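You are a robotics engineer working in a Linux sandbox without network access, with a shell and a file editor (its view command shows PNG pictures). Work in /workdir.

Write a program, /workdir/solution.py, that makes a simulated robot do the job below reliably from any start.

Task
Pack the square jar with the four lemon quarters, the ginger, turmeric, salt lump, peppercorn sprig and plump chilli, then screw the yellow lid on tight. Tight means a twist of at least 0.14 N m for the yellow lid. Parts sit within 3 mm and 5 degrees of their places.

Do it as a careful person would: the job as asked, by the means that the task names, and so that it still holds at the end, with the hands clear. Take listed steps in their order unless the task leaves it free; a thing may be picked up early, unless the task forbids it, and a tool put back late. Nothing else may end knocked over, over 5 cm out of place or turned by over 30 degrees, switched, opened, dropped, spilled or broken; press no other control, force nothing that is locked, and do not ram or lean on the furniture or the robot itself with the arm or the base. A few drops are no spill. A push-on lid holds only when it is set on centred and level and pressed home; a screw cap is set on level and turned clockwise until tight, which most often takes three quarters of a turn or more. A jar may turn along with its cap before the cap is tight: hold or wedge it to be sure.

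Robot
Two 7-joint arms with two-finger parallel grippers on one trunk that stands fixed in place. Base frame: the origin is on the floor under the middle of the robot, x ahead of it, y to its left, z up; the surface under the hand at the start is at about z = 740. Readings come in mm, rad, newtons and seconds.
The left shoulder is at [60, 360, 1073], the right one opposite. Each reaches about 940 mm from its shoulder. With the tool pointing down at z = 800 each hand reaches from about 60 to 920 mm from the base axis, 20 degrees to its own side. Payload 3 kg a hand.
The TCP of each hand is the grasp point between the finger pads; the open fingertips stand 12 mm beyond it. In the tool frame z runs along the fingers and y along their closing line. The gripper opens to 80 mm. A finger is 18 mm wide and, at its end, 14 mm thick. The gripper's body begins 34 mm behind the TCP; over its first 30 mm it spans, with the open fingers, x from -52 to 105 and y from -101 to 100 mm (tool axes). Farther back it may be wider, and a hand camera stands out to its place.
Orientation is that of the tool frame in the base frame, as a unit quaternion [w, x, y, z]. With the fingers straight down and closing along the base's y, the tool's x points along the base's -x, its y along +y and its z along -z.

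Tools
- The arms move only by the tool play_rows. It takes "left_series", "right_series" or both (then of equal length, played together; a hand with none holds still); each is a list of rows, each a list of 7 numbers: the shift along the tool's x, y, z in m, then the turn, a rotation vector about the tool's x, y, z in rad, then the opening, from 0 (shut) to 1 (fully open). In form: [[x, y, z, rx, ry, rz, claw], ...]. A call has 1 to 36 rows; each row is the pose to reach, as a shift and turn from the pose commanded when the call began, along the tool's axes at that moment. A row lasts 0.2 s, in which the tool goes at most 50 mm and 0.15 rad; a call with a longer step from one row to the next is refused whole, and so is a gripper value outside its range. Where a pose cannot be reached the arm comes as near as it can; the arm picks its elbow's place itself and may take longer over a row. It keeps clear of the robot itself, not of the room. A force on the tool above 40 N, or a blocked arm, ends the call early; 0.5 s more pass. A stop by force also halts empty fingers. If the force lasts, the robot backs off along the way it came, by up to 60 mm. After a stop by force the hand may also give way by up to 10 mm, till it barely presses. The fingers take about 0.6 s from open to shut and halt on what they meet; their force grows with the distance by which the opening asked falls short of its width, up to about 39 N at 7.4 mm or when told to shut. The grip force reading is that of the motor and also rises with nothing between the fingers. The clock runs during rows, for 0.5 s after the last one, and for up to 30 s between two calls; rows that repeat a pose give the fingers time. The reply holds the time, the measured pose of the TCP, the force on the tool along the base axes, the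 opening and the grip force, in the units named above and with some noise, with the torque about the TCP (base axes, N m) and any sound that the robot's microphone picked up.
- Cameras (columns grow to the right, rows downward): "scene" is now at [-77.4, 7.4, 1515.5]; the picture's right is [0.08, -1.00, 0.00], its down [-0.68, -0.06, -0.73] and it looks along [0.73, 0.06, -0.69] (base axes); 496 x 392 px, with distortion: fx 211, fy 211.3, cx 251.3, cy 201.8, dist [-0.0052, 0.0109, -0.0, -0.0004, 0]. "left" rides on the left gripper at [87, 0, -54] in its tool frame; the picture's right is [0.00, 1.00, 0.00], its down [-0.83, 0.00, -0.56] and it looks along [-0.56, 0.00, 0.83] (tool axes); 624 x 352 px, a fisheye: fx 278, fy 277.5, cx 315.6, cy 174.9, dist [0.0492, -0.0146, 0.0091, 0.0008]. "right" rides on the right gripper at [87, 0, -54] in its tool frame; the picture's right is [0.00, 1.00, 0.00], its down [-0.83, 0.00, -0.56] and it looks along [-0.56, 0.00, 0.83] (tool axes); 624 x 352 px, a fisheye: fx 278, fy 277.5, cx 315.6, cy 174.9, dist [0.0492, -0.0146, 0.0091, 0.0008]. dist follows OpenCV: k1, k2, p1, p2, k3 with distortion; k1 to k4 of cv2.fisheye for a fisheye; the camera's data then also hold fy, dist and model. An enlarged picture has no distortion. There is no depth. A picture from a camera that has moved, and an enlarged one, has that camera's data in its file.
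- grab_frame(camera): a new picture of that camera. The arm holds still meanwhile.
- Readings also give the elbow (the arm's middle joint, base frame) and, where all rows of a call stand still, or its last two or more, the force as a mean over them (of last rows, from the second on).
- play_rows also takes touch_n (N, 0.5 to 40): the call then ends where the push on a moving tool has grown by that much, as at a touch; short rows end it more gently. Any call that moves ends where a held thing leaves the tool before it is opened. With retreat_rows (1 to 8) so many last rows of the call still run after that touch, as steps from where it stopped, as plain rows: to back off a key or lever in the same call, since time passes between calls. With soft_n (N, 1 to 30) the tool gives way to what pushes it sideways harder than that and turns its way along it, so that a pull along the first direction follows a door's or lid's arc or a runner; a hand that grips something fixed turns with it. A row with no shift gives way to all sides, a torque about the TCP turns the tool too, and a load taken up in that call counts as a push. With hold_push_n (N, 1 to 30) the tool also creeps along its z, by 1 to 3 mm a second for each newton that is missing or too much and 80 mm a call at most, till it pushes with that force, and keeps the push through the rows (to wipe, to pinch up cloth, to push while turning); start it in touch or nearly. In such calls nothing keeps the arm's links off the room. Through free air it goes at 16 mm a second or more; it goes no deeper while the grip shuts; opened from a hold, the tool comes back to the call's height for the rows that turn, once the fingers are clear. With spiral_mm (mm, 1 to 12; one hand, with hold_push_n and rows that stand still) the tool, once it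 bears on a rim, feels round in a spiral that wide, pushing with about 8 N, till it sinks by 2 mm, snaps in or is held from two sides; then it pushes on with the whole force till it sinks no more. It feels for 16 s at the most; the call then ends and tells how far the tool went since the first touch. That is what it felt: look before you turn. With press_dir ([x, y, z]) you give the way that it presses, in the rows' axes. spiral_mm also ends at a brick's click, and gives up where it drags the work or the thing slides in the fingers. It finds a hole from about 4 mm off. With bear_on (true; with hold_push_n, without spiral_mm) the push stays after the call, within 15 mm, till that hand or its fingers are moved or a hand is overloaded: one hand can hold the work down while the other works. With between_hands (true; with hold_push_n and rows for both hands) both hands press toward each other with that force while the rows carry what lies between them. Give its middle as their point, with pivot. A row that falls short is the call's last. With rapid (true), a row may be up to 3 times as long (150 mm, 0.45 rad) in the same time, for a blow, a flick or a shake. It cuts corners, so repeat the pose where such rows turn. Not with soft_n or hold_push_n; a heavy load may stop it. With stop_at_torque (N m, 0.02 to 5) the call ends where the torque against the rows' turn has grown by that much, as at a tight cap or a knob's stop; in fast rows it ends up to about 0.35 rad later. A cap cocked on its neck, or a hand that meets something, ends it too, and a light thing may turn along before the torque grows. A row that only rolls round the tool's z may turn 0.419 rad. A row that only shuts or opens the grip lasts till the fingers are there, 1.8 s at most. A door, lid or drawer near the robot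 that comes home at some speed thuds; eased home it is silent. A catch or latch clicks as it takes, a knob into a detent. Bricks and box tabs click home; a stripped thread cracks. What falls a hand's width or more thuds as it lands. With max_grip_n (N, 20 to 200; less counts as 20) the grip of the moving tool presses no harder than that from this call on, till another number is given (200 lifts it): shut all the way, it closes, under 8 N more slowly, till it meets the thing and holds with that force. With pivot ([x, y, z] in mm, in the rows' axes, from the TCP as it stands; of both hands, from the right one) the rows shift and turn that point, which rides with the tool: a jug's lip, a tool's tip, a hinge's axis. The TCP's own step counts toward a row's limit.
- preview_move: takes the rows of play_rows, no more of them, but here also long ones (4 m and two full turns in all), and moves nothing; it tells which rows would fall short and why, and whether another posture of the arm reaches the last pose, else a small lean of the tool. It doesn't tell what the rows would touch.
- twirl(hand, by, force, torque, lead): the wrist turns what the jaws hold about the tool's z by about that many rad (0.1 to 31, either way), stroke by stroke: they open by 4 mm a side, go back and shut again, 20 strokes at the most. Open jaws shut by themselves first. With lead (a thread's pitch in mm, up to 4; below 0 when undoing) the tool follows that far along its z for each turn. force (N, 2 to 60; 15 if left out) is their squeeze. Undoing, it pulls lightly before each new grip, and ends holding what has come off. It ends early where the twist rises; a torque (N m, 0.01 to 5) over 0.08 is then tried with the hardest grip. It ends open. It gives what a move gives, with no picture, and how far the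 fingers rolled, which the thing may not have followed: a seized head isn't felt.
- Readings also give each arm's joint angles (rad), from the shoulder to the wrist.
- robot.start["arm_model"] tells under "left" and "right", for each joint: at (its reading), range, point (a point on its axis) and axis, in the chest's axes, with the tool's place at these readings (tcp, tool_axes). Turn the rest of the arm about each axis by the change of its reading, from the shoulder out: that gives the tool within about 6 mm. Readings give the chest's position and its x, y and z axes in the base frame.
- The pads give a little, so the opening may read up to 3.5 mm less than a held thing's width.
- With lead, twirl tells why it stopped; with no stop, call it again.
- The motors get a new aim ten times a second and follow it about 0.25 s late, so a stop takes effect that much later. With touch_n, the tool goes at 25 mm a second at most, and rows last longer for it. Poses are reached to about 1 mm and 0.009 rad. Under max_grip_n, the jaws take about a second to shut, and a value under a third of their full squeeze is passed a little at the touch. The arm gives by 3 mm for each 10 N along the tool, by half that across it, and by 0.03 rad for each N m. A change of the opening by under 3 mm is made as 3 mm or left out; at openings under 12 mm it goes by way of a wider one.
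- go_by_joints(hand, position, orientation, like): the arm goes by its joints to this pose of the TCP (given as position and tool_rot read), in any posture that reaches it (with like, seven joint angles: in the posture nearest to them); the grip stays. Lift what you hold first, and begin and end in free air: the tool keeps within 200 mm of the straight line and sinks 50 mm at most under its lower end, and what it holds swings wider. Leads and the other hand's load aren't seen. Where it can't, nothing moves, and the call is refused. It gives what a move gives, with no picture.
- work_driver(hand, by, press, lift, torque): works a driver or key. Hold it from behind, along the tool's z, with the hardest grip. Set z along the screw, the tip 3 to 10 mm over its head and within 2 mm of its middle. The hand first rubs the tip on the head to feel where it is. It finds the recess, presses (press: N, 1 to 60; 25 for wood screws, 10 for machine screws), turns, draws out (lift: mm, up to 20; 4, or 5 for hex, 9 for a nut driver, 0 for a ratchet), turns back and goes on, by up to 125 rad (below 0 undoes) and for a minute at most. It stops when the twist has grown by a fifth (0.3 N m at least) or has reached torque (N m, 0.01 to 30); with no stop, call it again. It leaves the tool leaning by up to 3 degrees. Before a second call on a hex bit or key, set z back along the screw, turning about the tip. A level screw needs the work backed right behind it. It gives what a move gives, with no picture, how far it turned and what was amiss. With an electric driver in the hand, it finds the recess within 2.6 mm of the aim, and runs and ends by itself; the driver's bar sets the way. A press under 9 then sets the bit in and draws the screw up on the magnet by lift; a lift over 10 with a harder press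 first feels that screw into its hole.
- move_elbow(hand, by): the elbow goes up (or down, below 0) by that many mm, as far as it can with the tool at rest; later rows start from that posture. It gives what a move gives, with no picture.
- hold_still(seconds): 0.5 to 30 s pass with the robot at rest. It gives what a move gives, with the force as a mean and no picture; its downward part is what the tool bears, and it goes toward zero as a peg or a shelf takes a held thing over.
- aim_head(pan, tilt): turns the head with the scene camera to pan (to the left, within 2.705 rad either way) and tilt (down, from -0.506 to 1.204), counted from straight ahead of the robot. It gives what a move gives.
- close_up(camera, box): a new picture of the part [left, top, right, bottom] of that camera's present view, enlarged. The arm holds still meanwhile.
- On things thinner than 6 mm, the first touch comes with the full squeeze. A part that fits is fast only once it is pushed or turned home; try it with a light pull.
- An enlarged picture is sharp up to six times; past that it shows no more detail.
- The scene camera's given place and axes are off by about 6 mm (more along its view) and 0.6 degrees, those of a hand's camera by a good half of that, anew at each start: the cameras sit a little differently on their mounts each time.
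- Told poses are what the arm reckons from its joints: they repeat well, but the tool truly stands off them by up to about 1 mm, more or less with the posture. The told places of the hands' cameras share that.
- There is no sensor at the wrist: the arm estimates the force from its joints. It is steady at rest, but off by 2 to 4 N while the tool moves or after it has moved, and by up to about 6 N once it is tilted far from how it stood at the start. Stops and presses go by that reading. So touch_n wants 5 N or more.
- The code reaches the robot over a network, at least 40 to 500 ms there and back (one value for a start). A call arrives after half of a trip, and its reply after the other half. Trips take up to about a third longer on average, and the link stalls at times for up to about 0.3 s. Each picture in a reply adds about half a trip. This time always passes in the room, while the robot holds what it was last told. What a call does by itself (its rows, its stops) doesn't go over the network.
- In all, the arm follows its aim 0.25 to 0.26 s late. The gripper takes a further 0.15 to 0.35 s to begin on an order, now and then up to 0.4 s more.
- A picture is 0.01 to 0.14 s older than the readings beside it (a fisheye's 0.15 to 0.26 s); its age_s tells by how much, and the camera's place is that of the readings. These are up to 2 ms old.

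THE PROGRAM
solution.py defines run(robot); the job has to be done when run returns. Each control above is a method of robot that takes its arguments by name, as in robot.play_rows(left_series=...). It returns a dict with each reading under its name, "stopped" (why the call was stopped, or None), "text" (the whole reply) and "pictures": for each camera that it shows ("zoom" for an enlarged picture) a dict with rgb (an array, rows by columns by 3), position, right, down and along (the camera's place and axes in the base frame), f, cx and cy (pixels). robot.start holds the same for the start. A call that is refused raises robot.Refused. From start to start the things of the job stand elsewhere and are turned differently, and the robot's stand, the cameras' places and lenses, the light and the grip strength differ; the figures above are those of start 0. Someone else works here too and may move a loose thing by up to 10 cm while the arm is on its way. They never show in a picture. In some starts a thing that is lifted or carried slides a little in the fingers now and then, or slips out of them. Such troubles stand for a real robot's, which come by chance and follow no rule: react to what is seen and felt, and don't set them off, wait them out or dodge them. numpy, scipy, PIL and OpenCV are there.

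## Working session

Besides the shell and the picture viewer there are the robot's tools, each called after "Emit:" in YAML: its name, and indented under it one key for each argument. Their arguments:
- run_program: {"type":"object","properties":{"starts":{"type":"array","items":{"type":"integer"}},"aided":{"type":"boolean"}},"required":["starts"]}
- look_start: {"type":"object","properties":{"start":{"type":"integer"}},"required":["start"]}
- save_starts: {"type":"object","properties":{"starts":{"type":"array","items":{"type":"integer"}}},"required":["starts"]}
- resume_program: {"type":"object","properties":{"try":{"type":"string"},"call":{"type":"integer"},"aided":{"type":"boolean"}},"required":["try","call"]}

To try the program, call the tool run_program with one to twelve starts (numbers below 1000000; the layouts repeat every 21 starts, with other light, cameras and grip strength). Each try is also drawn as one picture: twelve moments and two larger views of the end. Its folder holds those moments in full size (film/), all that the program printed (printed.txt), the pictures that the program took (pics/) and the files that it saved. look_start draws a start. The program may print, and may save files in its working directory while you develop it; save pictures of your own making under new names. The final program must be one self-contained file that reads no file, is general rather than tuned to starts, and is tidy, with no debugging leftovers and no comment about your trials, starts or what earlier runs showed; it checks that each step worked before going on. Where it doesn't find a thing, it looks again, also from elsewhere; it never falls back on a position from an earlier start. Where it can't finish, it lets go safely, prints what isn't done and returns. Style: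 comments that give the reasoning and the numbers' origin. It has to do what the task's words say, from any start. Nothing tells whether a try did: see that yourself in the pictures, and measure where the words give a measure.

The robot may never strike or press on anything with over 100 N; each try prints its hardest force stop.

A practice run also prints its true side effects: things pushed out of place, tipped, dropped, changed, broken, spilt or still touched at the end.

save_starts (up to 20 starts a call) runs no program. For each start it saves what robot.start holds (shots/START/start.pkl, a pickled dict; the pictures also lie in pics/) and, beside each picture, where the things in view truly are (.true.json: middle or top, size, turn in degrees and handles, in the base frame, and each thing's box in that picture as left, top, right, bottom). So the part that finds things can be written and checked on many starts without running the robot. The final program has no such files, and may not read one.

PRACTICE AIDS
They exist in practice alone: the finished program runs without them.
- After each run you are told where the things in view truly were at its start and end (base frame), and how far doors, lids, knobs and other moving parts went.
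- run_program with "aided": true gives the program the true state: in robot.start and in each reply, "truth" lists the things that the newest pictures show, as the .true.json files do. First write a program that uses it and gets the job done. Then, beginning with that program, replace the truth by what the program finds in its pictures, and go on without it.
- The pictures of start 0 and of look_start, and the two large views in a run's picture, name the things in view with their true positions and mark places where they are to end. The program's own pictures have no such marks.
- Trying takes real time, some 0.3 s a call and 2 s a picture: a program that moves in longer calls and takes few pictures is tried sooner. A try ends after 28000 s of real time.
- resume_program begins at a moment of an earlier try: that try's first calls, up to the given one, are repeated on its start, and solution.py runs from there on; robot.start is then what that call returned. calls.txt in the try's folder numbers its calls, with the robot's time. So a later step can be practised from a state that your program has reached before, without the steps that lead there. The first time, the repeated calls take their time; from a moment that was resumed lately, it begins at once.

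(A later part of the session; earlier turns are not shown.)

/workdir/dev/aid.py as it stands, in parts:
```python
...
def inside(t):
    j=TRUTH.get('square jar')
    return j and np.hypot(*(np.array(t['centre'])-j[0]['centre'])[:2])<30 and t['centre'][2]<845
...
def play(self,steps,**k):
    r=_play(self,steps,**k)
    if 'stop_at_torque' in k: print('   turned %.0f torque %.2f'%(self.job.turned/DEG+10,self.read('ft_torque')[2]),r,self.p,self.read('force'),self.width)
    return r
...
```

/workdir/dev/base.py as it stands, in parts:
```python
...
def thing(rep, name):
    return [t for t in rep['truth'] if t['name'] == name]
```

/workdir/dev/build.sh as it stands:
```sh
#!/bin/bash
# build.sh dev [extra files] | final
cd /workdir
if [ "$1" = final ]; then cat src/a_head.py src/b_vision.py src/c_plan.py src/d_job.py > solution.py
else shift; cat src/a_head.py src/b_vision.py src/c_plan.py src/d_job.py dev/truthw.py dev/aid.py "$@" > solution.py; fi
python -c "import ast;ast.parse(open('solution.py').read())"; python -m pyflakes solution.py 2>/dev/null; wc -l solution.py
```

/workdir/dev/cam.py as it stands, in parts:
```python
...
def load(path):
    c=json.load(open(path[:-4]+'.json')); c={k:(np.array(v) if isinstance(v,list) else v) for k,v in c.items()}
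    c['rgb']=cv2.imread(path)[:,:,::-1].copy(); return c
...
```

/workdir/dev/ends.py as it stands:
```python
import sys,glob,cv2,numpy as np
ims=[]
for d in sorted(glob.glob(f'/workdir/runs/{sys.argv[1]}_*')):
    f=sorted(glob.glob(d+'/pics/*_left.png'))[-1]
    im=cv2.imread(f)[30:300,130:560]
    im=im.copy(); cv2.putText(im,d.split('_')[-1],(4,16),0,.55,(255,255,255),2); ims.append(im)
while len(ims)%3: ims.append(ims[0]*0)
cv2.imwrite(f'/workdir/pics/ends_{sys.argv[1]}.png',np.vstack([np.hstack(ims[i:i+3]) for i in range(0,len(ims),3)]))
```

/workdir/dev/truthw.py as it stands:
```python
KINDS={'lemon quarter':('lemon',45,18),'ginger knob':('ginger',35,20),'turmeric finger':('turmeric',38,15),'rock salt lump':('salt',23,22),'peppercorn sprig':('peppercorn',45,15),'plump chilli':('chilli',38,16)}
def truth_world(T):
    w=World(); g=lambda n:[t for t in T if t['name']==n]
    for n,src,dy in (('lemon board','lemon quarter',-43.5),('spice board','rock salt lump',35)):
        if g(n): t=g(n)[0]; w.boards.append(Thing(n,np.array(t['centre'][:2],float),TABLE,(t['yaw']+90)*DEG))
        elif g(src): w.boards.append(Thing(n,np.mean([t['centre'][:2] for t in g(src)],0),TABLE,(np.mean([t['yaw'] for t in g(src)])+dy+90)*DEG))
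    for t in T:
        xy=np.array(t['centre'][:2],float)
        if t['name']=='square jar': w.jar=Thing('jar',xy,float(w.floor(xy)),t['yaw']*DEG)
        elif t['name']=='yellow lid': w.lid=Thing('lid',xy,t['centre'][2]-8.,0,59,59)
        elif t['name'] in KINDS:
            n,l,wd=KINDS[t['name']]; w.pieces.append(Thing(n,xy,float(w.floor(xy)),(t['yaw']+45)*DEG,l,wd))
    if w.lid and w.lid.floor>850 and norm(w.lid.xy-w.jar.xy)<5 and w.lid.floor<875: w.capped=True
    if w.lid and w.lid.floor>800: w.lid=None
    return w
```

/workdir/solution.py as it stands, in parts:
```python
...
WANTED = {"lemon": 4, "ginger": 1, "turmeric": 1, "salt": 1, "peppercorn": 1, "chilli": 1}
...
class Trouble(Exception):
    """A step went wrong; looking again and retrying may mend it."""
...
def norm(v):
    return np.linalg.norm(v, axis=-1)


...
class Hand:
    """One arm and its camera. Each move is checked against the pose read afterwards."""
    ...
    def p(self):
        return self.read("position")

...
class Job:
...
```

View /workdir/pics/ends_052.png

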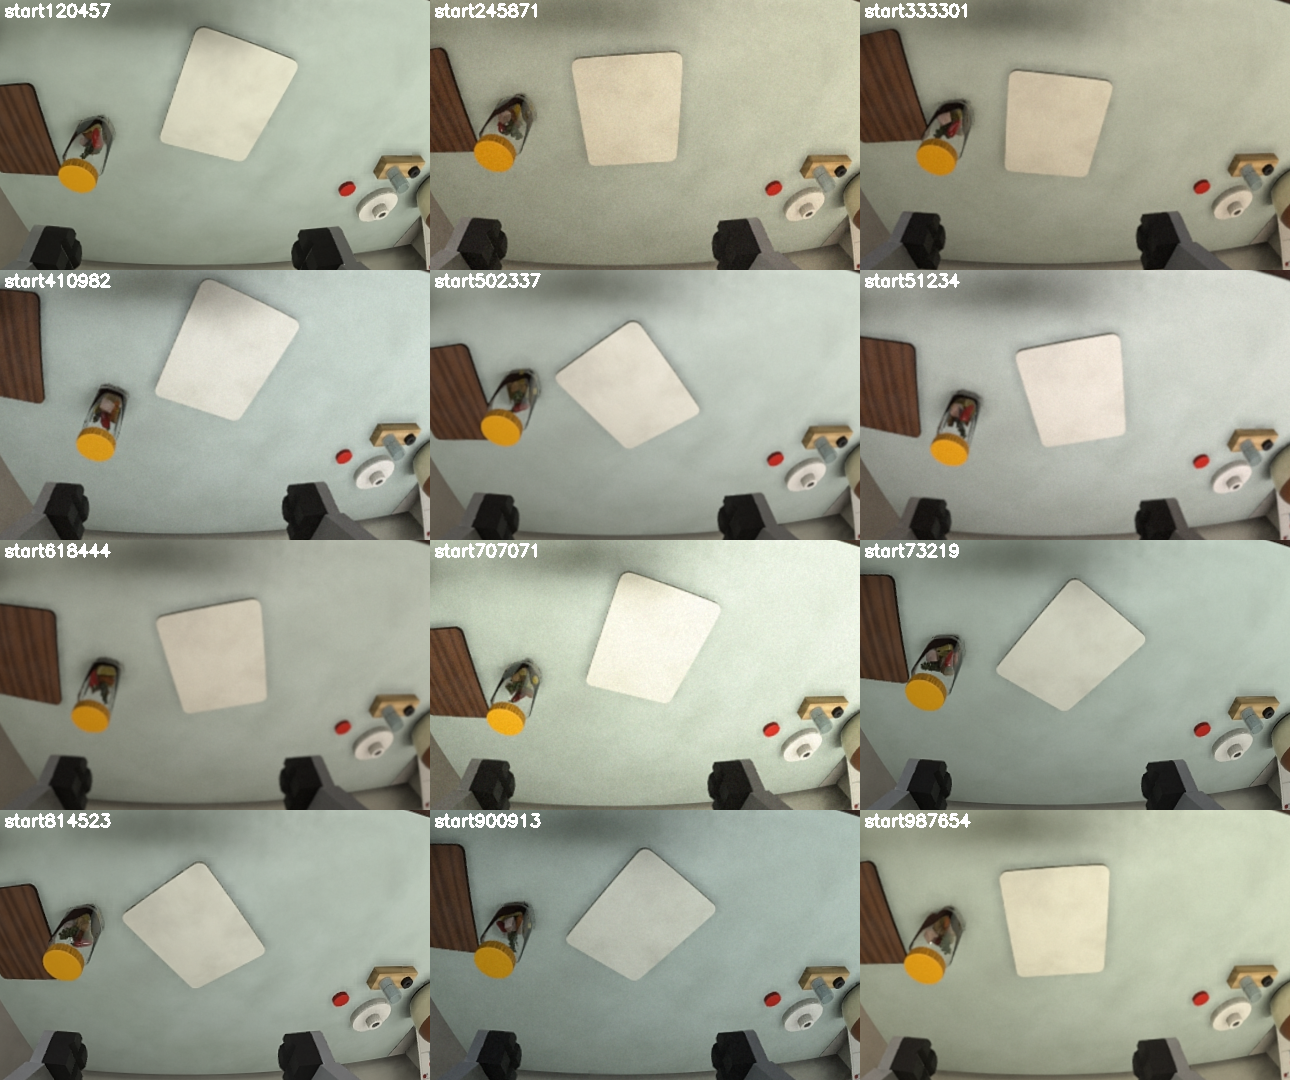

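Emit:
run_program:
  starts: [82,110,111,116,1089,60,63,300,301,302,303,304]

```text
start 82: the program ran to its end; ended at 839 s after 362 calls; force stops 0; side effects: none; picture: runs/053_start82/film.png
truly, at the start (base frame, mm): square jar middle [801.0, 111.0, 804.0], turned -90.0 degrees; lemon quarter middle [717.0, 290.0, 759.0], turned -55.0 degrees; lemon quarter middle [709.0, 210.0, 759.0], turned -30.0 degrees; lemon quarter middle [813.0, 286.0, 759.0], turned -38.0 degrees; lemon quarter middle [806.0, 211.0, 759.0], turned -63.0 degrees; ginger knob middle [715.0, 1.0, 759.0], turned -56.0 degrees; turmeric finger middle [712.0, -83.0, 758.0], turned -41.0 degrees; rock salt lump middle [775.0, -47.0, 759.0], turned -131.0 degrees; peppercorn sprig middle [838.0, -7.0, 757.0], turned -46.0 degrees; plump chilli middle [830.0, -103.0, 757.0], turned -48.0 degrees; yellow lid middle [696.0, 117.0, 748.0], turned -82.0 degrees; lemon board middle [763.0, 255.0, 745.0], turned -90.0 degrees; spice board middle [776.0, -46.0, 745.0], turned -96.0 degrees
truly, at the end (base frame, mm): square jar middle [801.0, 114.0, 804.0], turned -93.0 degrees; yellow lid middle [801.0, 114.0, 863.0], turned -85.0 degrees
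The jar is packed and its lid is tight.

start 110: the program ran to its end; ended at 713 s after 311 calls; force stops 0; side effects: none; picture: runs/053_start110/film.png
truly, at the start (base frame, mm): square jar middle [774.0, 111.0, 804.0], turned -91.0 degrees; lemon quarter middle [711.0, 296.0, 759.0], turned -48.0 degrees; lemon quarter middle [713.0, 216.0, 759.0], turned -23.0 degrees; lemon quarter middle [808.0, 303.0, 759.0], turned -31.0 degrees; lemon quarter middle [809.0, 228.0, 759.0], turned -56.0 degrees; ginger knob middle [629.0, -21.0, 759.0], turned -44.0 degrees; turmeric finger middle [642.0, -104.0, 758.0], turned -29.0 degrees; rock salt lump middle [698.0, -57.0, 759.0], turned -119.0 degrees; peppercorn sprig middle [751.0, -5.0, 757.0], turned -34.0 degrees; plump chilli middle [763.0, -101.0, 757.0], turned -37.0 degrees; yellow lid middle [640.0, 120.0, 748.0], turned -95.0 degrees; spice board middle [698.0, -55.0, 745.0], turned -84.0 degrees; lemon board middle [761.0, 267.0, 745.0], turned -83.0 degrees
truly, at the end (base frame, mm): square jar middle [775.0, 111.0, 804.0], turned -99.0 degrees; yellow lid middle [775.0, 111.0, 863.0], turned -103.0 degrees
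The jar is packed and its lid is tight.

start 111: the program ran to its end; ended at 758 s after 317 calls; force stops 0; side effects: none; picture: runs/053_start111/film.png
truly, at the start (base frame, mm): square jar middle [795.0, 125.0, 804.0], turned -102.0 degrees; lemon quarter middle [679.0, 351.0, 759.0], turned -42.0 degrees; lemon quarter middle [689.0, 271.0, 759.0], turned -17.0 degrees; lemon quarter middle [774.0, 368.0, 759.0], turned -25.0 degrees; lemon quarter middle [784.0, 293.0, 759.0], turned -50.0 degrees; ginger knob middle [688.0, -28.0, 759.0], turned -55.0 degrees; turmeric finger middle [686.0, -112.0, 758.0], turned -40.0 degrees; rock salt lump middle [749.0, -75.0, 759.0], turned -130.0 degrees; peppercorn sprig middle [811.0, -34.0, 757.0], turned -45.0 degrees; plump chilli middle [805.0, -131.0, 757.0], turned -47.0 degrees; yellow lid middle [663.0, 93.0, 748.0], turned -96.0 degrees; lemon board middle [732.0, 327.0, 745.0], turned -77.0 degrees; spice board middle [750.0, -74.0, 745.0], turned -95.0 degrees
truly, at the end (base frame, mm): square jar middle [797.0, 124.0, 804.0], turned -104.0 degrees; yellow lid middle [797.0, 124.0, 863.0], turned -82.0 degrees
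The jar is packed and its lid is tight.

start 116: the program ran to its end; ended at 770 s after 344 calls; force stops 0; side effects: none; picture: runs/053_start116/film.png
truly, at the start (base frame, mm): square jar middle [830.0, 100.0, 804.0], turned -112.0 degrees; lemon quarter middle [756.0, 360.0, 759.0], turned -69.0 degrees; lemon quarter middle [729.0, 285.0, 759.0], turned -44.0 degrees; lemon quarter middle [848.0, 332.0, 759.0], turned -52.0 degrees; lemon quarter middle [823.0, 261.0, 759.0], turned -77.0 degrees; ginger knob middle [673.0, -53.0, 759.0], turned -50.0 degrees; turmeric finger middle [678.0, -136.0, 758.0], turned -35.0 degrees; rock salt lump middle [738.0, -95.0, 759.0], turned -125.0 degrees; peppercorn sprig middle [796.0, -48.0, 757.0], turned -40.0 degrees; plump chilli middle [798.0, -145.0, 757.0], turned -42.0 degrees; yellow lid middle [719.0, 47.0, 748.0], turned -95.0 degrees; spice board middle [738.0, -94.0, 745.0], turned -90.0 degrees; lemon board middle [792.0, 315.0, 745.0], turned -104.0 degrees
truly, at the end (base frame, mm): square jar middle [810.0, 106.0, 804.0], turned -115.0 degrees; yellow lid middle [810.0, 106.0, 863.0], turned -98.0 degrees
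The jar is packed and its lid is tight.

start 1089: the program ran to its end; ended at 736 s after 342 calls; force stops 0; side effects: none; picture: runs/053_start1089/film.png
truly, at the start (base frame, mm): square jar middle [794.0, 133.0, 804.0], turned -79.0 degrees; lemon quarter middle [649.0, 337.0, 759.0], turned -26.0 degrees; lemon quarter middle [681.0, 263.0, 759.0], turned -1.0 degrees; lemon quarter middle [735.0, 380.0, 759.0], turned -9.0 degrees; lemon quarter middle [766.0, 311.0, 759.0], turned -34.0 degrees; ginger knob middle [726.0, 0.0, 759.0], turned -68.0 degrees; turmeric finger middle [706.0, -81.0, 758.0], turned -53.0 degrees; rock salt lump middle [775.0, -60.0, 759.0], turned -143.0 degrees; peppercorn sprig middle [845.0, -33.0, 757.0], turned -58.0 degrees; plump chilli middle [818.0, -126.0, 757.0], turned -60.0 degrees; yellow lid middle [679.0, 147.0, 748.0], turned -82.0 degrees; lemon board middle [706.0, 329.0, 745.0], turned -61.0 degrees; spice board middle [776.0, -59.0, 745.0], turned -108.0 degrees
truly, at the end (base frame, mm): square jar middle [792.0, 114.0, 804.0], turned -82.0 degrees; yellow lid middle [792.0, 114.0, 863.0], turned -100.0 degrees; lemon board middle [706.0, 329.0, 745.0], turned -61.0 degrees
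The jar is packed and its lid is tight.

start 60: the program ran to its end; ended at 884 s after 390 calls; force stops 0; side effects: none; picture: runs/053_start60/film.png
truly, at the start (base frame, mm): square jar middle [794.0, 132.0, 804.0], turned -79.0 degrees; lemon quarter middle [649.0, 337.0, 759.0], turned -26.0 degrees; lemon quarter middle [681.0, 263.0, 759.0], turned -1.0 degrees; lemon quarter middle [735.0, 379.0, 759.0], turned -9.0 degrees; lemon quarter middle [766.0, 311.0, 759.0], turned -34.0 degrees; ginger knob middle [726.0, 0.0, 759.0], turned -68.0 degrees; turmeric finger middle [706.0, -82.0, 758.0], turned -53.0 degrees; rock salt lump middle [775.0, -60.0, 759.0], turned -143.0 degrees; peppercorn sprig middle [845.0, -33.0, 757.0], turned -58.0 degrees; plump chilli middle [818.0, -126.0, 757.0], turned -60.0 degrees; yellow lid middle [679.0, 146.0, 748.0], turned -82.0 degrees; spice board middle [776.0, -59.0, 745.0], turned -108.0 degrees; lemon board middle [706.0, 328.0, 745.0], turned -61.0 degrees
truly, at the end (base frame, mm): square jar middle [809.0, 138.0, 804.0], turned -83.0 degrees; yellow lid middle [809.0, 138.0, 863.0], turned -83.0 degrees; lemon board middle [706.0, 328.0, 745.0], turned -61.0 degrees
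Trouble: the lid is no longer there
The jar is packed and its lid is tight.

start 63: the program ran to its end; ended at 693 s after 320 calls; force stops 0; side effects: none; picture: runs/053_start63/film.png
truly, at the start (base frame, mm): square jar middle [752.0, 125.0, 804.0], turned -89.0 degrees; lemon quarter middle [719.0, 389.0, 759.0], turned -87.0 degrees; lemon quarter middle [670.0, 325.0, 759.0], turned -62.0 degrees; lemon quarter middle [798.0, 333.0, 759.0], turned -70.0 degrees; lemon quarter middle [752.0, 274.0, 759.0], turned -95.0 degrees; ginger knob middle [745.0, -6.0, 759.0], turned -57.0 degrees; turmeric finger middle [740.0, -90.0, 758.0], turned -42.0 degrees; rock salt lump middle [804.0, -56.0, 759.0], turned -132.0 degrees; peppercorn sprig middle [868.0, -17.0, 757.0], turned -47.0 degrees; plump chilli middle [858.0, -113.0, 757.0], turned -49.0 degrees; yellow lid middle [637.0, 147.0, 748.0], turned -103.0 degrees; lemon board middle [739.0, 335.0, 745.0], turned -122.0 degrees; spice board middle [805.0, -55.0, 745.0], turned -97.0 degrees
truly, at the end (base frame, mm): square jar middle [756.0, 127.0, 804.0], turned -91.0 degrees; yellow lid middle [756.0, 127.0, 863.0], turned -104.0 degrees
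The jar is packed and its lid is tight.

start 300: the program ran to its end; ended at 717 s after 315 calls; force stops 0; side effects: none; picture: runs/053_start300/film.png
truly, at the start (base frame, mm): square jar middle [795.0, 125.0, 804.0], turned -102.0 degrees; lemon quarter middle [679.0, 351.0, 759.0], turned -42.0 degrees; lemon quarter middle [689.0, 271.0, 759.0], turned -17.0 degrees; lemon quarter middle [774.0, 368.0, 759.0], turned -25.0 degrees; lemon quarter middle [784.0, 293.0, 759.0], turned -50.0 degrees; ginger knob middle [688.0, -28.0, 759.0], turned -55.0 degrees; turmeric finger middle [686.0, -112.0, 758.0], turned -40.0 degrees; rock salt lump middle [749.0, -75.0, 759.0], turned -130.0 degrees; peppercorn sprig middle [811.0, -34.0, 757.0], turned -45.0 degrees; plump chilli middle [805.0, -131.0, 757.0], turned -47.0 degrees; yellow lid middle [663.0, 93.0, 748.0], turned -96.0 degrees; spice board middle [750.0, -74.0, 745.0], turned -95.0 degrees
truly, at the end (base frame, mm): square jar middle [796.0, 125.0, 804.0], turned -105.0 degrees; yellow lid middle [796.0, 125.0, 863.0], turned -114.0 degrees
The jar is packed and its lid is tight.

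start 301: the program ran to its end; ended at 690 s after 312 calls; force stops 0; side effects: none; picture: runs/053_start301/film.png
truly, at the start (base frame, mm): square jar middle [776.0, 138.0, 804.0], turned -83.0 degrees; lemon quarter middle [710.0, 333.0, 759.0], turned -28.0 degrees; lemon quarter middle [739.0, 258.0, 759.0], turned -3.0 degrees; lemon quarter middle [799.0, 372.0, 759.0], turned -11.0 degrees; lemon quarter middle [826.0, 302.0, 759.0], turned -36.0 degrees; ginger knob middle [624.0, 12.0, 759.0], turned -51.0 degrees; turmeric finger middle [628.0, -72.0, 758.0], turned -36.0 degrees; rock salt lump middle [688.0, -31.0, 759.0], turned -126.0 degrees; peppercorn sprig middle [747.0, 15.0, 757.0], turned -41.0 degrees; plump chilli middle [748.0, -82.0, 757.0], turned -43.0 degrees; yellow lid middle [660.0, 120.0, 748.0], turned -89.0 degrees; lemon board middle [767.0, 322.0, 745.0], turned -63.0 degrees; spice board middle [689.0, -30.0, 745.0], turned -91.0 degrees
truly, at the end (base frame, mm): square jar middle [777.0, 135.0, 804.0], turned -86.0 degrees; yellow lid middle [777.0, 135.0, 863.0], turned -106.0 degrees
The jar is packed and its lid is tight.

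start 302: the program ran to its end; ended at 754 s after 342 calls; force stops 0; side effects: none; picture: runs/053_start302/film.png
truly, at the start (base frame, mm): square jar middle [797.0, 115.0, 804.0], turned -68.0 degrees; lemon quarter middle [710.0, 353.0, 759.0], turned -85.0 degrees; lemon quarter middle [663.0, 288.0, 759.0], turned -60.0 degrees; lemon quarter middle [791.0, 300.0, 759.0], turned -68.0 degrees; lemon quarter middle [747.0, 239.0, 759.0], turned -93.0 degrees; ginger knob middle [691.0, 2.0, 759.0], turned -65.0 degrees; turmeric finger middle [675.0, -81.0, 758.0], turned -50.0 degrees; rock salt lump middle [743.0, -56.0, 759.0], turned -140.0 degrees; peppercorn sprig middle [812.0, -26.0, 757.0], turned -55.0 degrees; plump chilli middle [788.0, -120.0, 757.0], turned -58.0 degrees; yellow lid middle [707.0, 123.0, 748.0], turned -87.0 degrees; spice board middle [744.0, -55.0, 745.0], turned -105.0 degrees; lemon board middle [732.0, 300.0, 745.0], turned -120.0 degrees
truly, at the end (base frame, mm): square jar middle [795.0, 106.0, 804.0], turned -71.0 degrees; yellow lid middle [795.0, 106.0, 863.0], turned -106.0 degrees
The jar is packed and its lid is tight.

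start 303: the program ran to its end; ended at 760 s after 321 calls; force stops 0; side effects: none; picture: runs/053_start303/film.png
truly, at the start (base frame, mm): square jar middle [776.0, 99.0, 804.0], turned -121.0 degrees; lemon quarter middle [678.0, 374.0, 759.0], turned -66.0 degrees; lemon quarter middle [655.0, 297.0, 759.0], turned -41.0 degrees; lemon quarter middle [772.0, 351.0, 759.0], turned -49.0 degrees; lemon quarter middle [751.0, 279.0, 759.0], turned -74.0 degrees; ginger knob middle [739.0, -36.0, 759.0], turned -50.0 degrees; turmeric finger middle [744.0, -119.0, 758.0], turned -35.0 degrees; rock salt lump middle [804.0, -77.0, 759.0], turned -125.0 degrees; peppercorn sprig middle [862.0, -31.0, 757.0], turned -40.0 degrees; plump chilli middle [864.0, -127.0, 757.0], turned -42.0 degrees; yellow lid middle [652.0, 173.0, 748.0], turned -93.0 degrees; lemon board middle [716.0, 331.0, 745.0], turned -101.0 degrees; spice board middle [804.0, -76.0, 745.0], turned -90.0 degrees
truly, at the end (base frame, mm): square jar middle [776.0, 99.0, 804.0], turned -123.0 degrees; yellow lid middle [776.0, 99.0, 863.0], turned -94.0 degrees
The jar is packed and its lid is tight.

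start 304: the program ran to its end; ended at 833 s after 311 calls; force stops 0; side effects: none; picture: runs/053_start304/film.png
truly, at the start (base frame, mm): square jar middle [769.0, 114.0, 804.0], turned -79.0 degrees; lemon quarter middle [768.0, 328.0, 759.0], turned -62.0 degrees; lemon quarter middle [750.0, 249.0, 759.0], turned -37.0 degrees; lemon quarter middle [863.0, 311.0, 759.0], turned -45.0 degrees; lemon quarter middle [847.0, 238.0, 759.0], turned -70.0 degrees; ginger knob middle [654.0, 0.0, 759.0], turned -47.0 degrees; turmeric finger middle [664.0, -83.0, 758.0], turned -32.0 degrees; rock salt lump middle [721.0, -39.0, 759.0], turned -122.0 degrees; peppercorn sprig middle [778.0, 10.0, 757.0], turned -37.0 degrees; plump chilli middle [784.0, -86.0, 757.0], turned -40.0 degrees; yellow lid middle [646.0, 114.0, 748.0], turned -84.0 degrees; spice board middle [722.0, -38.0, 745.0], turned -87.0 degrees
truly, at the end (base frame, mm): square jar middle [769.0, 112.0, 804.0], turned -86.0 degrees; yellow lid middle [769.0, 112.0, 863.0], turned -76.0 degrees
The jar is packed and its lid is tight.
```

```bash
cd /workdir; python dev/ends.py 053; ls runs/053_start60/pics/*.png | xargs -n1 basename | tail -32 | tr '\n' ' '; python - <<'E'
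import glob,cv2,numpy as np
fs=sorted(glob.glob('/workdir/runs/053_start60/pics/*_left.png'))[-15:-3]
ims=[]
for f in fs:
    im=cv2.resize(cv2.imread(f),(416,235),interpolation=cv2.INTER_AREA); cv2.putText(im,f.split('/')[-1],(4,16),0,.5,(255,255,255),2); ims.append(im)
cv2.imwrite('/workdir/pics/s60.png',np.vstack([np.hstack(ims[i:i+3]) for i in range(0,12,3)]))
E
```

```text
213_right.png 220_right.png 223_left.png 228_right.png 239_right.png 246_right.png 249_left.png 252_left.png 255_right.png 260_left.png 272_left.png 274_right.png 278_left.png 281_right.png 287_left.png 292_left.png 294_right.png 297_left.png 300_right.png 305_left.png 316_left.png 318_right.png 322_left.png 325_right.png 330_left.png 337_left.png 345_left.png 347_right.png 350_right.png 357_left.png 433_right.png 435_left.png 
```

View /workdir/pics/s60.png

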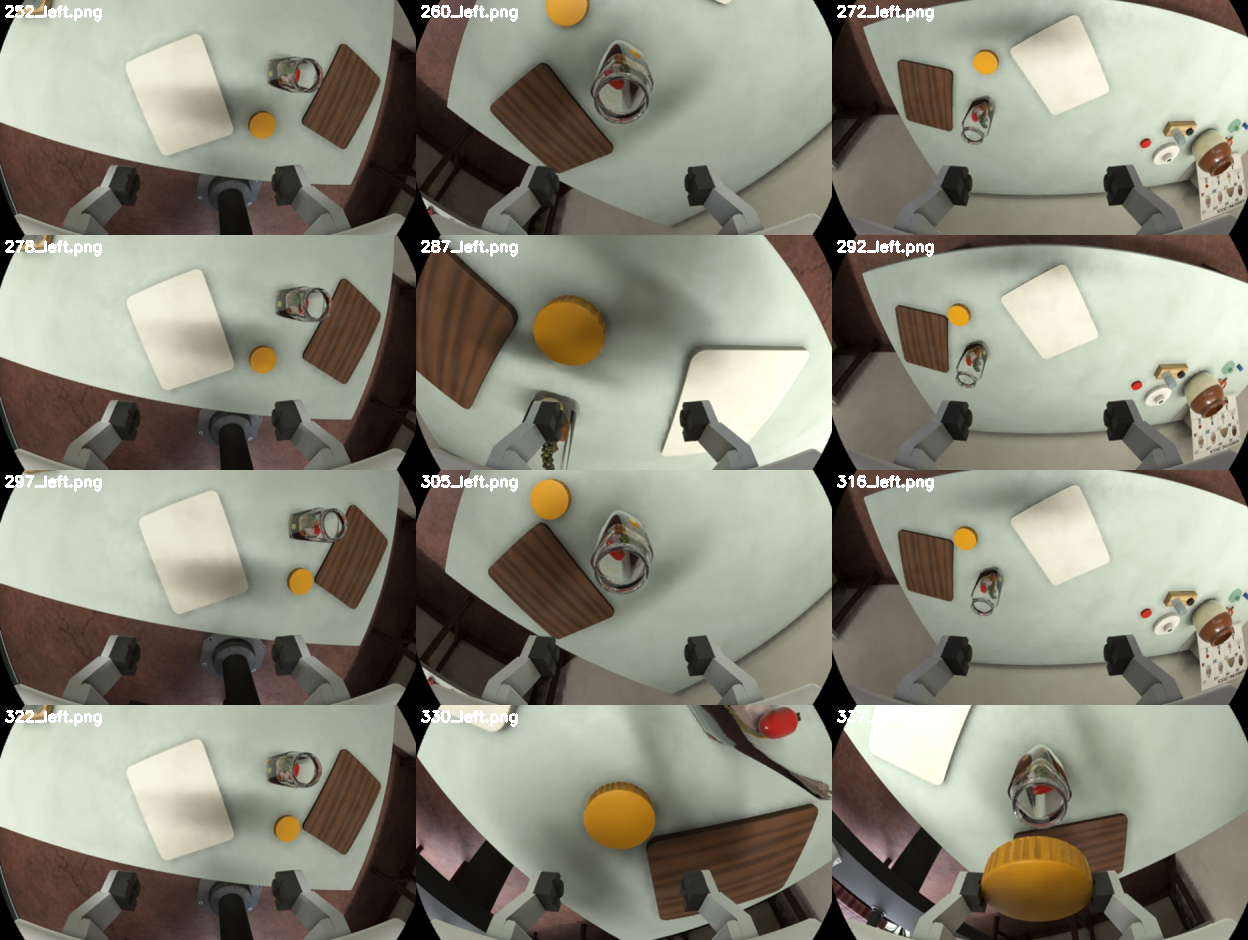

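```bash
cd /workdir; cp solution.py dev/final_052.py; cat > dev/slip.py <<'E'

# ======== staged slips (practice only)
RNG=np.random.default_rng()
PLAN={}
def inject(hand):
    o=hand.opening; name=hand.job.load.thing.name
    hand.opening=min(hand.width+14,80); hand.play([np.zeros(6)]*5)
    hand.opening=o; hand.play([np.zeros(6)]*5)
    print('   INJECT',name,hand.p,'jar %.0f off'%norm(hand.p[:2]-hand.job.world.jar.xy))
_travel=Hand.travel
def travel(self,p,rot,like=None):
    if self.loaded and self.holds and like is not None and PLAN.get(self.job.load.thing.name,0)>0:
        PLAN[self.job.load.thing.name]-=1
        f=RNG.uniform(0,1.1); r0=self.rot
        r=r0@Rotation.from_rotvec(min(f,1)*Rotation.from_matrix(r0.T@rot).as_rotvec()).as_matrix()
        try: _travel(self,self.p+min(f,1)*(p-self.p),r)
        except Trouble as t: print('stage',t)
        inject(self)
    _travel(self,p,rot,like)
Hand.travel=travel
_survey=Job.survey
def survey(self):
    try: _survey(self)
    finally:
        now=[(n[:6],t['centre'],t['tilt']) for n in WATCH for t in TRUTH.get(n,[]) if not(n!='yellow lid' and inside(t))]
        if now!=getattr(self,'_now',None): print('   NOW',now)
        self._now=now
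Job.survey=survey
E
cat > dev/slip_lid.py <<'E'
PLAN['lid']=3; WATCH=['yellow lid']
_go=Job.go_for
def go_for(self,things):
    if things[-1] is not self.world.lid: raise Trouble('the lid is not in sight')
    return _go(self,things[-1:])
Job.go_for=go_for
_step=Job.step
def step(self):
    self.packed=Counter(WANTED); self.n=getattr(self,'n',0)+1
    if self.n>11 or TRUTH.get('yellow lid',[{'tilt':0}])[0]['tilt']>150 and self.troubles>1: return True
    return _step(self)
Job.step=step
E
sed -n 60,100p dev/aid.py | cut -c1-220; dev/build.sh dev dev/slip.py dev/slip_lid.py
```

```text
    r=_slide(self,p,rot,step,**k)
    if step==1.0:
        gap=self.p[2]-p[2]-6
        if gap>1 or PEEK:
            T={t['name']:t for t in self.job.robot.grab_frame(camera='left')['truth']}; t=T.get('yellow lid'); j=T.get('square jar')
            print('       seat %.1f'%gap,t and j and 'true %.0f tilt %s off %s'%(t['centre'][2]-8-SEATED,t['tilt'],np.subtract(t['centre'],j['centre'])[:2]))
        else: print('       seat %.1f'%gap)
    return r
Hand.slide=slide; PEEK=False
_play=Hand.play
def play(self,steps,**k):
    r=_play(self,steps,**k)
    if 'stop_at_torque' in k: print('   turned %.0f torque %.2f'%(self.job.turned/DEG+10,self.read('ft_torque')[2]),r,self.p,self.read('force'),self.width)
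    return r
Hand.play=play
def main(job): job.work()
def run(robot):
    OUT=open('out.txt','w',buffering=1); keep=sys.stdout; sys.stdout=OUT; t0=_time.process_time()
    try:
        job=make(robot); note_truth(job,robot.start)
        main(job)
        print('end',job.reading['time_s'],'cpu %.0f'%(_time.process_time()-t0),[(t['name'][:6],t['centre'][2]) for v in TRUTH.values() for t in v if t['name'] in KINDS])
    finally:
        OUT.close(); sys.stdout=keep
        pickle.dump(LOG,open('log.pkl','wb'))
make=Job
1409 solution.py
```

Emit:
run_program:
  starts: [400,402,404,406,408,410,412,414]
  aided: true

```text
start 400: the program ran to its end; ended at 415 s after 194 calls; force stops 0; side effects: none; picture: runs/054_start400/film.png
truly, at the start (base frame, mm): square jar middle [808.0, 74.0, 804.0], turned -70.0 degrees; lemon quarter middle [720.0, 379.0, 759.0], turned -73.0 degrees; lemon quarter middle [688.0, 305.0, 759.0], turned -48.0 degrees; lemon quarter middle [810.0, 345.0, 759.0], turned -56.0 degrees; lemon quarter middle [781.0, 275.0, 759.0], turned -81.0 degrees; ginger knob middle [752.0, -40.0, 759.0], turned -50.0 degrees; turmeric finger middle [757.0, -123.0, 758.0], turned -35.0 degrees; rock salt lump middle [817.0, -82.0, 759.0], turned -125.0 degrees; peppercorn sprig middle [876.0, -36.0, 757.0], turned -40.0 degrees; plump chilli middle [877.0, -133.0, 757.0], turned -43.0 degrees; yellow lid middle [647.0, 57.0, 748.0], turned -63.0 degrees; spice board middle [817.0, -81.0, 745.0], turned -90.0 degrees; lemon board middle [753.0, 331.0, 745.0], turned -108.0 degrees
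truly, at the end (base frame, mm): square jar middle [809.0, 73.0, 804.0], turned -74.0 degrees; lemon quarter middle [720.0, 379.0, 759.0], turned -73.0 degrees; lemon quarter middle [688.0, 305.0, 759.0], turned -48.0 degrees; lemon quarter middle [810.0, 345.0, 759.0], turned -56.0 degrees; lemon quarter middle [781.0, 275.0, 759.0], turned -81.0 degrees; ginger knob middle [752.0, -40.0, 759.0], turned -50.0 degrees; turmeric finger middle [757.0, -123.0, 758.0], turned -35.0 degrees; rock salt lump middle [817.0, -82.0, 759.0], turned -125.0 degrees; peppercorn sprig middle [876.0, -36.0, 757.0], turned -40.0 degrees; plump chilli middle [877.0, -133.0, 757.0], turned -43.0 degrees; yellow lid middle [809.0, 73.0, 863.0], turned -71.0 degrees

start 402: the program ran to its end; ended at 193 s after 84 calls; force stops 0; side effects: pj lid on the floor; picture: runs/054_start402/film.png
truly, at the start (base frame, mm): square jar middle [763.0, 105.0, 804.0], turned -70.0 degrees; lemon quarter middle [728.0, 329.0, 759.0], turned -50.0 degrees; lemon quarter middle [727.0, 249.0, 759.0], turned -25.0 degrees; lemon quarter middle [825.0, 332.0, 759.0], turned -33.0 degrees; lemon quarter middle [824.0, 257.0, 759.0], turned -58.0 degrees; ginger knob middle [684.0, -49.0, 759.0], turned -48.0 degrees; turmeric finger middle [692.0, -132.0, 758.0], turned -33.0 degrees; rock salt lump middle [750.0, -89.0, 759.0], turned -123.0 degrees; peppercorn sprig middle [807.0, -41.0, 757.0], turned -38.0 degrees; plump chilli middle [812.0, -138.0, 757.0], turned -41.0 degrees; yellow lid middle [627.0, 135.0, 748.0], turned -81.0 degrees; spice board middle [751.0, -88.0, 745.0], turned -88.0 degrees
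truly, at the end (base frame, mm): square jar middle [776.0, 107.0, 804.0], turned -70.0 degrees; lemon quarter middle [728.0, 329.0, 759.0], turned -50.0 degrees; lemon quarter middle [727.0, 249.0, 759.0], turned -25.0 degrees; lemon quarter middle [825.0, 332.0, 759.0], turned -33.0 degrees; lemon quarter middle [824.0, 257.0, 759.0], turned -58.0 degrees; ginger knob middle [684.0, -49.0, 759.0], turned -48.0 degrees; turmeric finger middle [692.0, -132.0, 758.0], turned -33.0 degrees; rock salt lump middle [750.0, -89.0, 759.0], turned -123.0 degrees; peppercorn sprig middle [807.0, -41.0, 757.0], turned -38.0 degrees; plump chilli middle [812.0, -138.0, 757.0], turned -41.0 degrees; yellow lid middle [1305.0, -254.0, 8.0], turned -33.0 degrees

start 404: the program ran to its end; ended at 435 s after 192 calls; force stops 1, the hardest at 40 N; side effects: none; picture: runs/054_start404/film.png
truly, at the start (base frame, mm): square jar middle [774.0, 110.0, 804.0], turned -91.0 degrees; lemon quarter middle [711.0, 296.0, 759.0], turned -48.0 degrees; lemon quarter middle [713.0, 216.0, 759.0], turned -23.0 degrees; lemon quarter middle [808.0, 302.0, 759.0], turned -31.0 degrees; lemon quarter middle [809.0, 227.0, 759.0], turned -56.0 degrees; ginger knob middle [629.0, -21.0, 759.0], turned -44.0 degrees; turmeric finger middle [642.0, -104.0, 758.0], turned -29.0 degrees; rock salt lump middle [698.0, -57.0, 759.0], turned -119.0 degrees; peppercorn sprig middle [751.0, -5.0, 757.0], turned -34.0 degrees; plump chilli middle [762.0, -101.0, 757.0], turned -37.0 degrees; yellow lid middle [640.0, 120.0, 748.0], turned -95.0 degrees; spice board middle [698.0, -56.0, 745.0], turned -84.0 degrees; lemon board middle [761.0, 267.0, 745.0], turned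 -83.0 degrees
truly, at the end (base frame, mm): square jar middle [776.0, 110.0, 804.0], turned -94.0 degrees; lemon quarter middle [711.0, 296.0, 759.0], turned -48.0 degrees; lemon quarter middle [713.0, 216.0, 759.0], turned -23.0 degrees; lemon quarter middle [808.0, 302.0, 759.0], turned -31.0 degrees; lemon quarter middle [809.0, 227.0, 759.0], turned -56.0 degrees; ginger knob middle [629.0, -21.0, 759.0], turned -44.0 degrees; turmeric finger middle [642.0, -104.0, 758.0], turned -29.0 degrees; rock salt lump middle [698.0, -57.0, 759.0], turned -119.0 degrees; peppercorn sprig middle [751.0, -5.0, 757.0], turned -34.0 degrees; plump chilli middle [762.0, -101.0, 757.0], turned -37.0 degrees; yellow lid middle [776.0, 110.0, 863.0], turned 169.0 degrees

start 406: the program ran to its end; ended at 320 s after 142 calls; force stops 0; side effects: none; picture: runs/054_start406/film.png
truly, at the start (base frame, mm): square jar middle [776.0, 138.0, 804.0], turned -83.0 degrees; lemon quarter middle [710.0, 333.0, 759.0], turned -28.0 degrees; lemon quarter middle [739.0, 258.0, 759.0], turned -3.0 degrees; lemon quarter middle [799.0, 372.0, 759.0], turned -11.0 degrees; lemon quarter middle [826.0, 302.0, 759.0], turned -36.0 degrees; ginger knob middle [624.0, 12.0, 759.0], turned -51.0 degrees; turmeric finger middle [628.0, -72.0, 758.0], turned -36.0 degrees; rock salt lump middle [688.0, -31.0, 759.0], turned -126.0 degrees; peppercorn sprig middle [747.0, 15.0, 757.0], turned -41.0 degrees; plump chilli middle [748.0, -82.0, 757.0], turned -43.0 degrees; yellow lid middle [660.0, 120.0, 748.0], turned -89.0 degrees; lemon board middle [767.0, 322.0, 745.0], turned -63.0 degrees; spice board middle [689.0, -30.0, 745.0], turned -91.0 degrees
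truly, at the end (base frame, mm): square jar middle [776.0, 162.0, 804.0], turned -85.0 degrees; lemon quarter middle [710.0, 333.0, 759.0], turned -28.0 degrees; lemon quarter middle [739.0, 258.0, 759.0], turned -3.0 degrees; lemon quarter middle [799.0, 372.0, 759.0], turned -11.0 degrees; lemon quarter middle [826.0, 302.0, 759.0], turned -36.0 degrees; ginger knob middle [624.0, 12.0, 759.0], turned -51.0 degrees; turmeric finger middle [628.0, -72.0, 758.0], turned -36.0 degrees; rock salt lump middle [688.0, -31.0, 759.0], turned -126.0 degrees; peppercorn sprig middle [747.0, 15.0, 757.0], turned -41.0 degrees; plump chilli middle [748.0, -82.0, 757.0], turned -43.0 degrees; yellow lid middle [776.0, 162.0, 863.0], turned -91.0 degrees

start 408: the program ran to its end; ended at 399 s after 165 calls; force stops 0; side effects: none; picture: runs/054_start408/film.png
truly, at the start (base frame, mm): square jar middle [776.0, 99.0, 804.0], turned -121.0 degrees; lemon quarter middle [678.0, 374.0, 759.0], turned -66.0 degrees; lemon quarter middle [655.0, 297.0, 759.0], turned -41.0 degrees; lemon quarter middle [772.0, 351.0, 759.0], turned -49.0 degrees; lemon quarter middle [751.0, 279.0, 759.0], turned -74.0 degrees; ginger knob middle [739.0, -36.0, 759.0], turned -50.0 degrees; turmeric finger middle [744.0, -119.0, 758.0], turned -35.0 degrees; rock salt lump middle [804.0, -77.0, 759.0], turned -125.0 degrees; peppercorn sprig middle [862.0, -31.0, 757.0], turned -40.0 degrees; plump chilli middle [864.0, -127.0, 757.0], turned -42.0 degrees; yellow lid middle [652.0, 173.0, 748.0], turned -93.0 degrees; lemon board middle [716.0, 331.0, 745.0], turned -101.0 degrees; spice board middle [804.0, -76.0, 745.0], turned -90.0 degrees
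truly, at the end (base frame, mm): square jar middle [793.0, 84.0, 804.0], turned -121.0 degrees; lemon quarter middle [678.0, 374.0, 759.0], turned -66.0 degrees; lemon quarter middle [655.0, 297.0, 759.0], turned -41.0 degrees; lemon quarter middle [772.0, 351.0, 759.0], turned -49.0 degrees; lemon quarter middle [751.0, 279.0, 759.0], turned -74.0 degrees; ginger knob middle [739.0, -36.0, 759.0], turned -50.0 degrees; turmeric finger middle [744.0, -119.0, 758.0], turned -35.0 degrees; rock salt lump middle [804.0, -77.0, 759.0], turned -125.0 degrees; peppercorn sprig middle [862.0, -31.0, 757.0], turned -40.0 degrees; plump chilli middle [864.0, -127.0, 757.0], turned -42.0 degrees; yellow lid middle [727.0, 138.0, 748.0], turned -170.0 degrees

start 410: the program ran to its end; ended at 570 s after 237 calls; force stops 0; side effects: none; picture: runs/054_start410/film.png
truly, at the start (base frame, mm): square jar middle [830.0, 101.0, 804.0], turned -112.0 degrees; lemon quarter middle [755.0, 361.0, 759.0], turned -69.0 degrees; lemon quarter middle [729.0, 285.0, 759.0], turned -44.0 degrees; lemon quarter middle [848.0, 332.0, 759.0], turned -52.0 degrees; lemon quarter middle [823.0, 262.0, 759.0], turned -77.0 degrees; ginger knob middle [673.0, -52.0, 759.0], turned -50.0 degrees; turmeric finger middle [678.0, -136.0, 758.0], turned -35.0 degrees; rock salt lump middle [738.0, -94.0, 759.0], turned -125.0 degrees; peppercorn sprig middle [796.0, -48.0, 757.0], turned -40.0 degrees; plump chilli middle [798.0, -145.0, 757.0], turned -42.0 degrees; yellow lid middle [719.0, 47.0, 748.0], turned -95.0 degrees; lemon board middle [791.0, 315.0, 745.0], turned -104.0 degrees; spice board middle [738.0, -93.0, 745.0], turned -90.0 degrees
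truly, at the end (base frame, mm): square jar middle [736.0, 180.0, 804.0], turned -112.0 degrees; lemon quarter middle [755.0, 361.0, 759.0], turned -69.0 degrees; lemon quarter middle [729.0, 285.0, 759.0], turned -44.0 degrees; lemon quarter middle [848.0, 332.0, 759.0], turned -52.0 degrees; lemon quarter middle [823.0, 262.0, 759.0], turned -77.0 degrees; ginger knob middle [673.0, -52.0, 759.0], turned -50.0 degrees; turmeric finger middle [678.0, -136.0, 758.0], turned -35.0 degrees; rock salt lump middle [738.0, -94.0, 759.0], turned -125.0 degrees; peppercorn sprig middle [796.0, -48.0, 757.0], turned -40.0 degrees; plump chilli middle [798.0, -145.0, 757.0], turned -42.0 degrees; yellow lid middle [723.0, 105.0, 748.0], turned 24.0 degrees

start 412: the program ran to its end; ended at 378 s after 173 calls; force stops 0; side effects: none; picture: runs/054_start412/film.png
truly, at the start (base frame, mm): square jar middle [742.0, 93.0, 804.0], turned -86.0 degrees; lemon quarter middle [755.0, 367.0, 759.0], turned -93.0 degrees; lemon quarter middle [700.0, 309.0, 759.0], turned -68.0 degrees; lemon quarter middle [828.0, 304.0, 759.0], turned -76.0 degrees; lemon quarter middle [777.0, 249.0, 759.0], turned -101.0 degrees; ginger knob middle [655.0, -19.0, 759.0], turned -58.0 degrees; turmeric finger middle [649.0, -103.0, 758.0], turned -43.0 degrees; rock salt lump middle [714.0, -70.0, 759.0], turned -133.0 degrees; peppercorn sprig middle [778.0, -32.0, 757.0], turned -48.0 degrees; plump chilli middle [767.0, -128.0, 757.0], turned -50.0 degrees; yellow lid middle [618.0, 95.0, 748.0], turned -67.0 degrees; spice board middle [715.0, -69.0, 745.0], turned -98.0 degrees
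truly, at the end (base frame, mm): square jar middle [759.0, 115.0, 804.0], turned -86.0 degrees; lemon quarter middle [755.0, 367.0, 759.0], turned -93.0 degrees; lemon quarter middle [700.0, 309.0, 759.0], turned -68.0 degrees; lemon quarter middle [828.0, 304.0, 759.0], turned -76.0 degrees; lemon quarter middle [777.0, 249.0, 759.0], turned -101.0 degrees; ginger knob middle [655.0, -19.0, 759.0], turned -58.0 degrees; turmeric finger middle [649.0, -103.0, 758.0], turned -43.0 degrees; rock salt lump middle [714.0, -70.0, 759.0], turned -133.0 degrees; peppercorn sprig middle [778.0, -32.0, 757.0], turned -48.0 degrees; plump chilli middle [767.0, -128.0, 757.0], turned -50.0 degrees; yellow lid middle [644.0, 65.0, 748.0], turned 170.0 degrees

start 414: the program ran to its end; ended at 311 s after 128 calls; force stops 0; side effects: none; picture: runs/054_start414/film.png
truly, at the start (base frame, mm): square jar middle [807.0, 104.0, 804.0], turned -102.0 degrees; lemon quarter middle [739.0, 350.0, 759.0], turned -42.0 degrees; lemon quarter middle [749.0, 271.0, 759.0], turned -17.0 degrees; lemon quarter middle [834.0, 366.0, 759.0], turned -25.0 degrees; lemon quarter middle [844.0, 292.0, 759.0], turned -50.0 degrees; ginger knob middle [719.0, 0.0, 759.0], turned -63.0 degrees; turmeric finger middle [706.0, -83.0, 758.0], turned -48.0 degrees; rock salt lump middle [773.0, -55.0, 759.0], turned -138.0 degrees; peppercorn sprig middle [840.0, -22.0, 757.0], turned -53.0 degrees; plump chilli middle [821.0, -117.0, 757.0], turned -55.0 degrees; yellow lid middle [706.0, 123.0, 748.0], turned -129.0 degrees; lemon board middle [792.0, 326.0, 745.0], turned -77.0 degrees
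truly, at the end (base frame, mm): square jar middle [633.0, 75.0, 804.0], turned -102.0 degrees; lemon quarter middle [739.0, 350.0, 759.0], turned -42.0 degrees; lemon quarter middle [749.0, 271.0, 759.0], turned -17.0 degrees; lemon quarter middle [834.0, 366.0, 759.0], turned -25.0 degrees; lemon quarter middle [844.0, 292.0, 759.0], turned -50.0 degrees; ginger knob middle [719.0, 0.0, 759.0], turned -63.0 degrees; turmeric finger middle [706.0, -83.0, 758.0], turned -48.0 degrees; rock salt lump middle [773.0, -55.0, 759.0], turned -138.0 degrees; peppercorn sprig middle [840.0, -22.0, 757.0], turned -53.0 degrees; plump chilli middle [821.0, -117.0, 757.0], turned -55.0 degrees; yellow lid middle [908.0, 276.0, 758.0], turned 36.0 degrees
```

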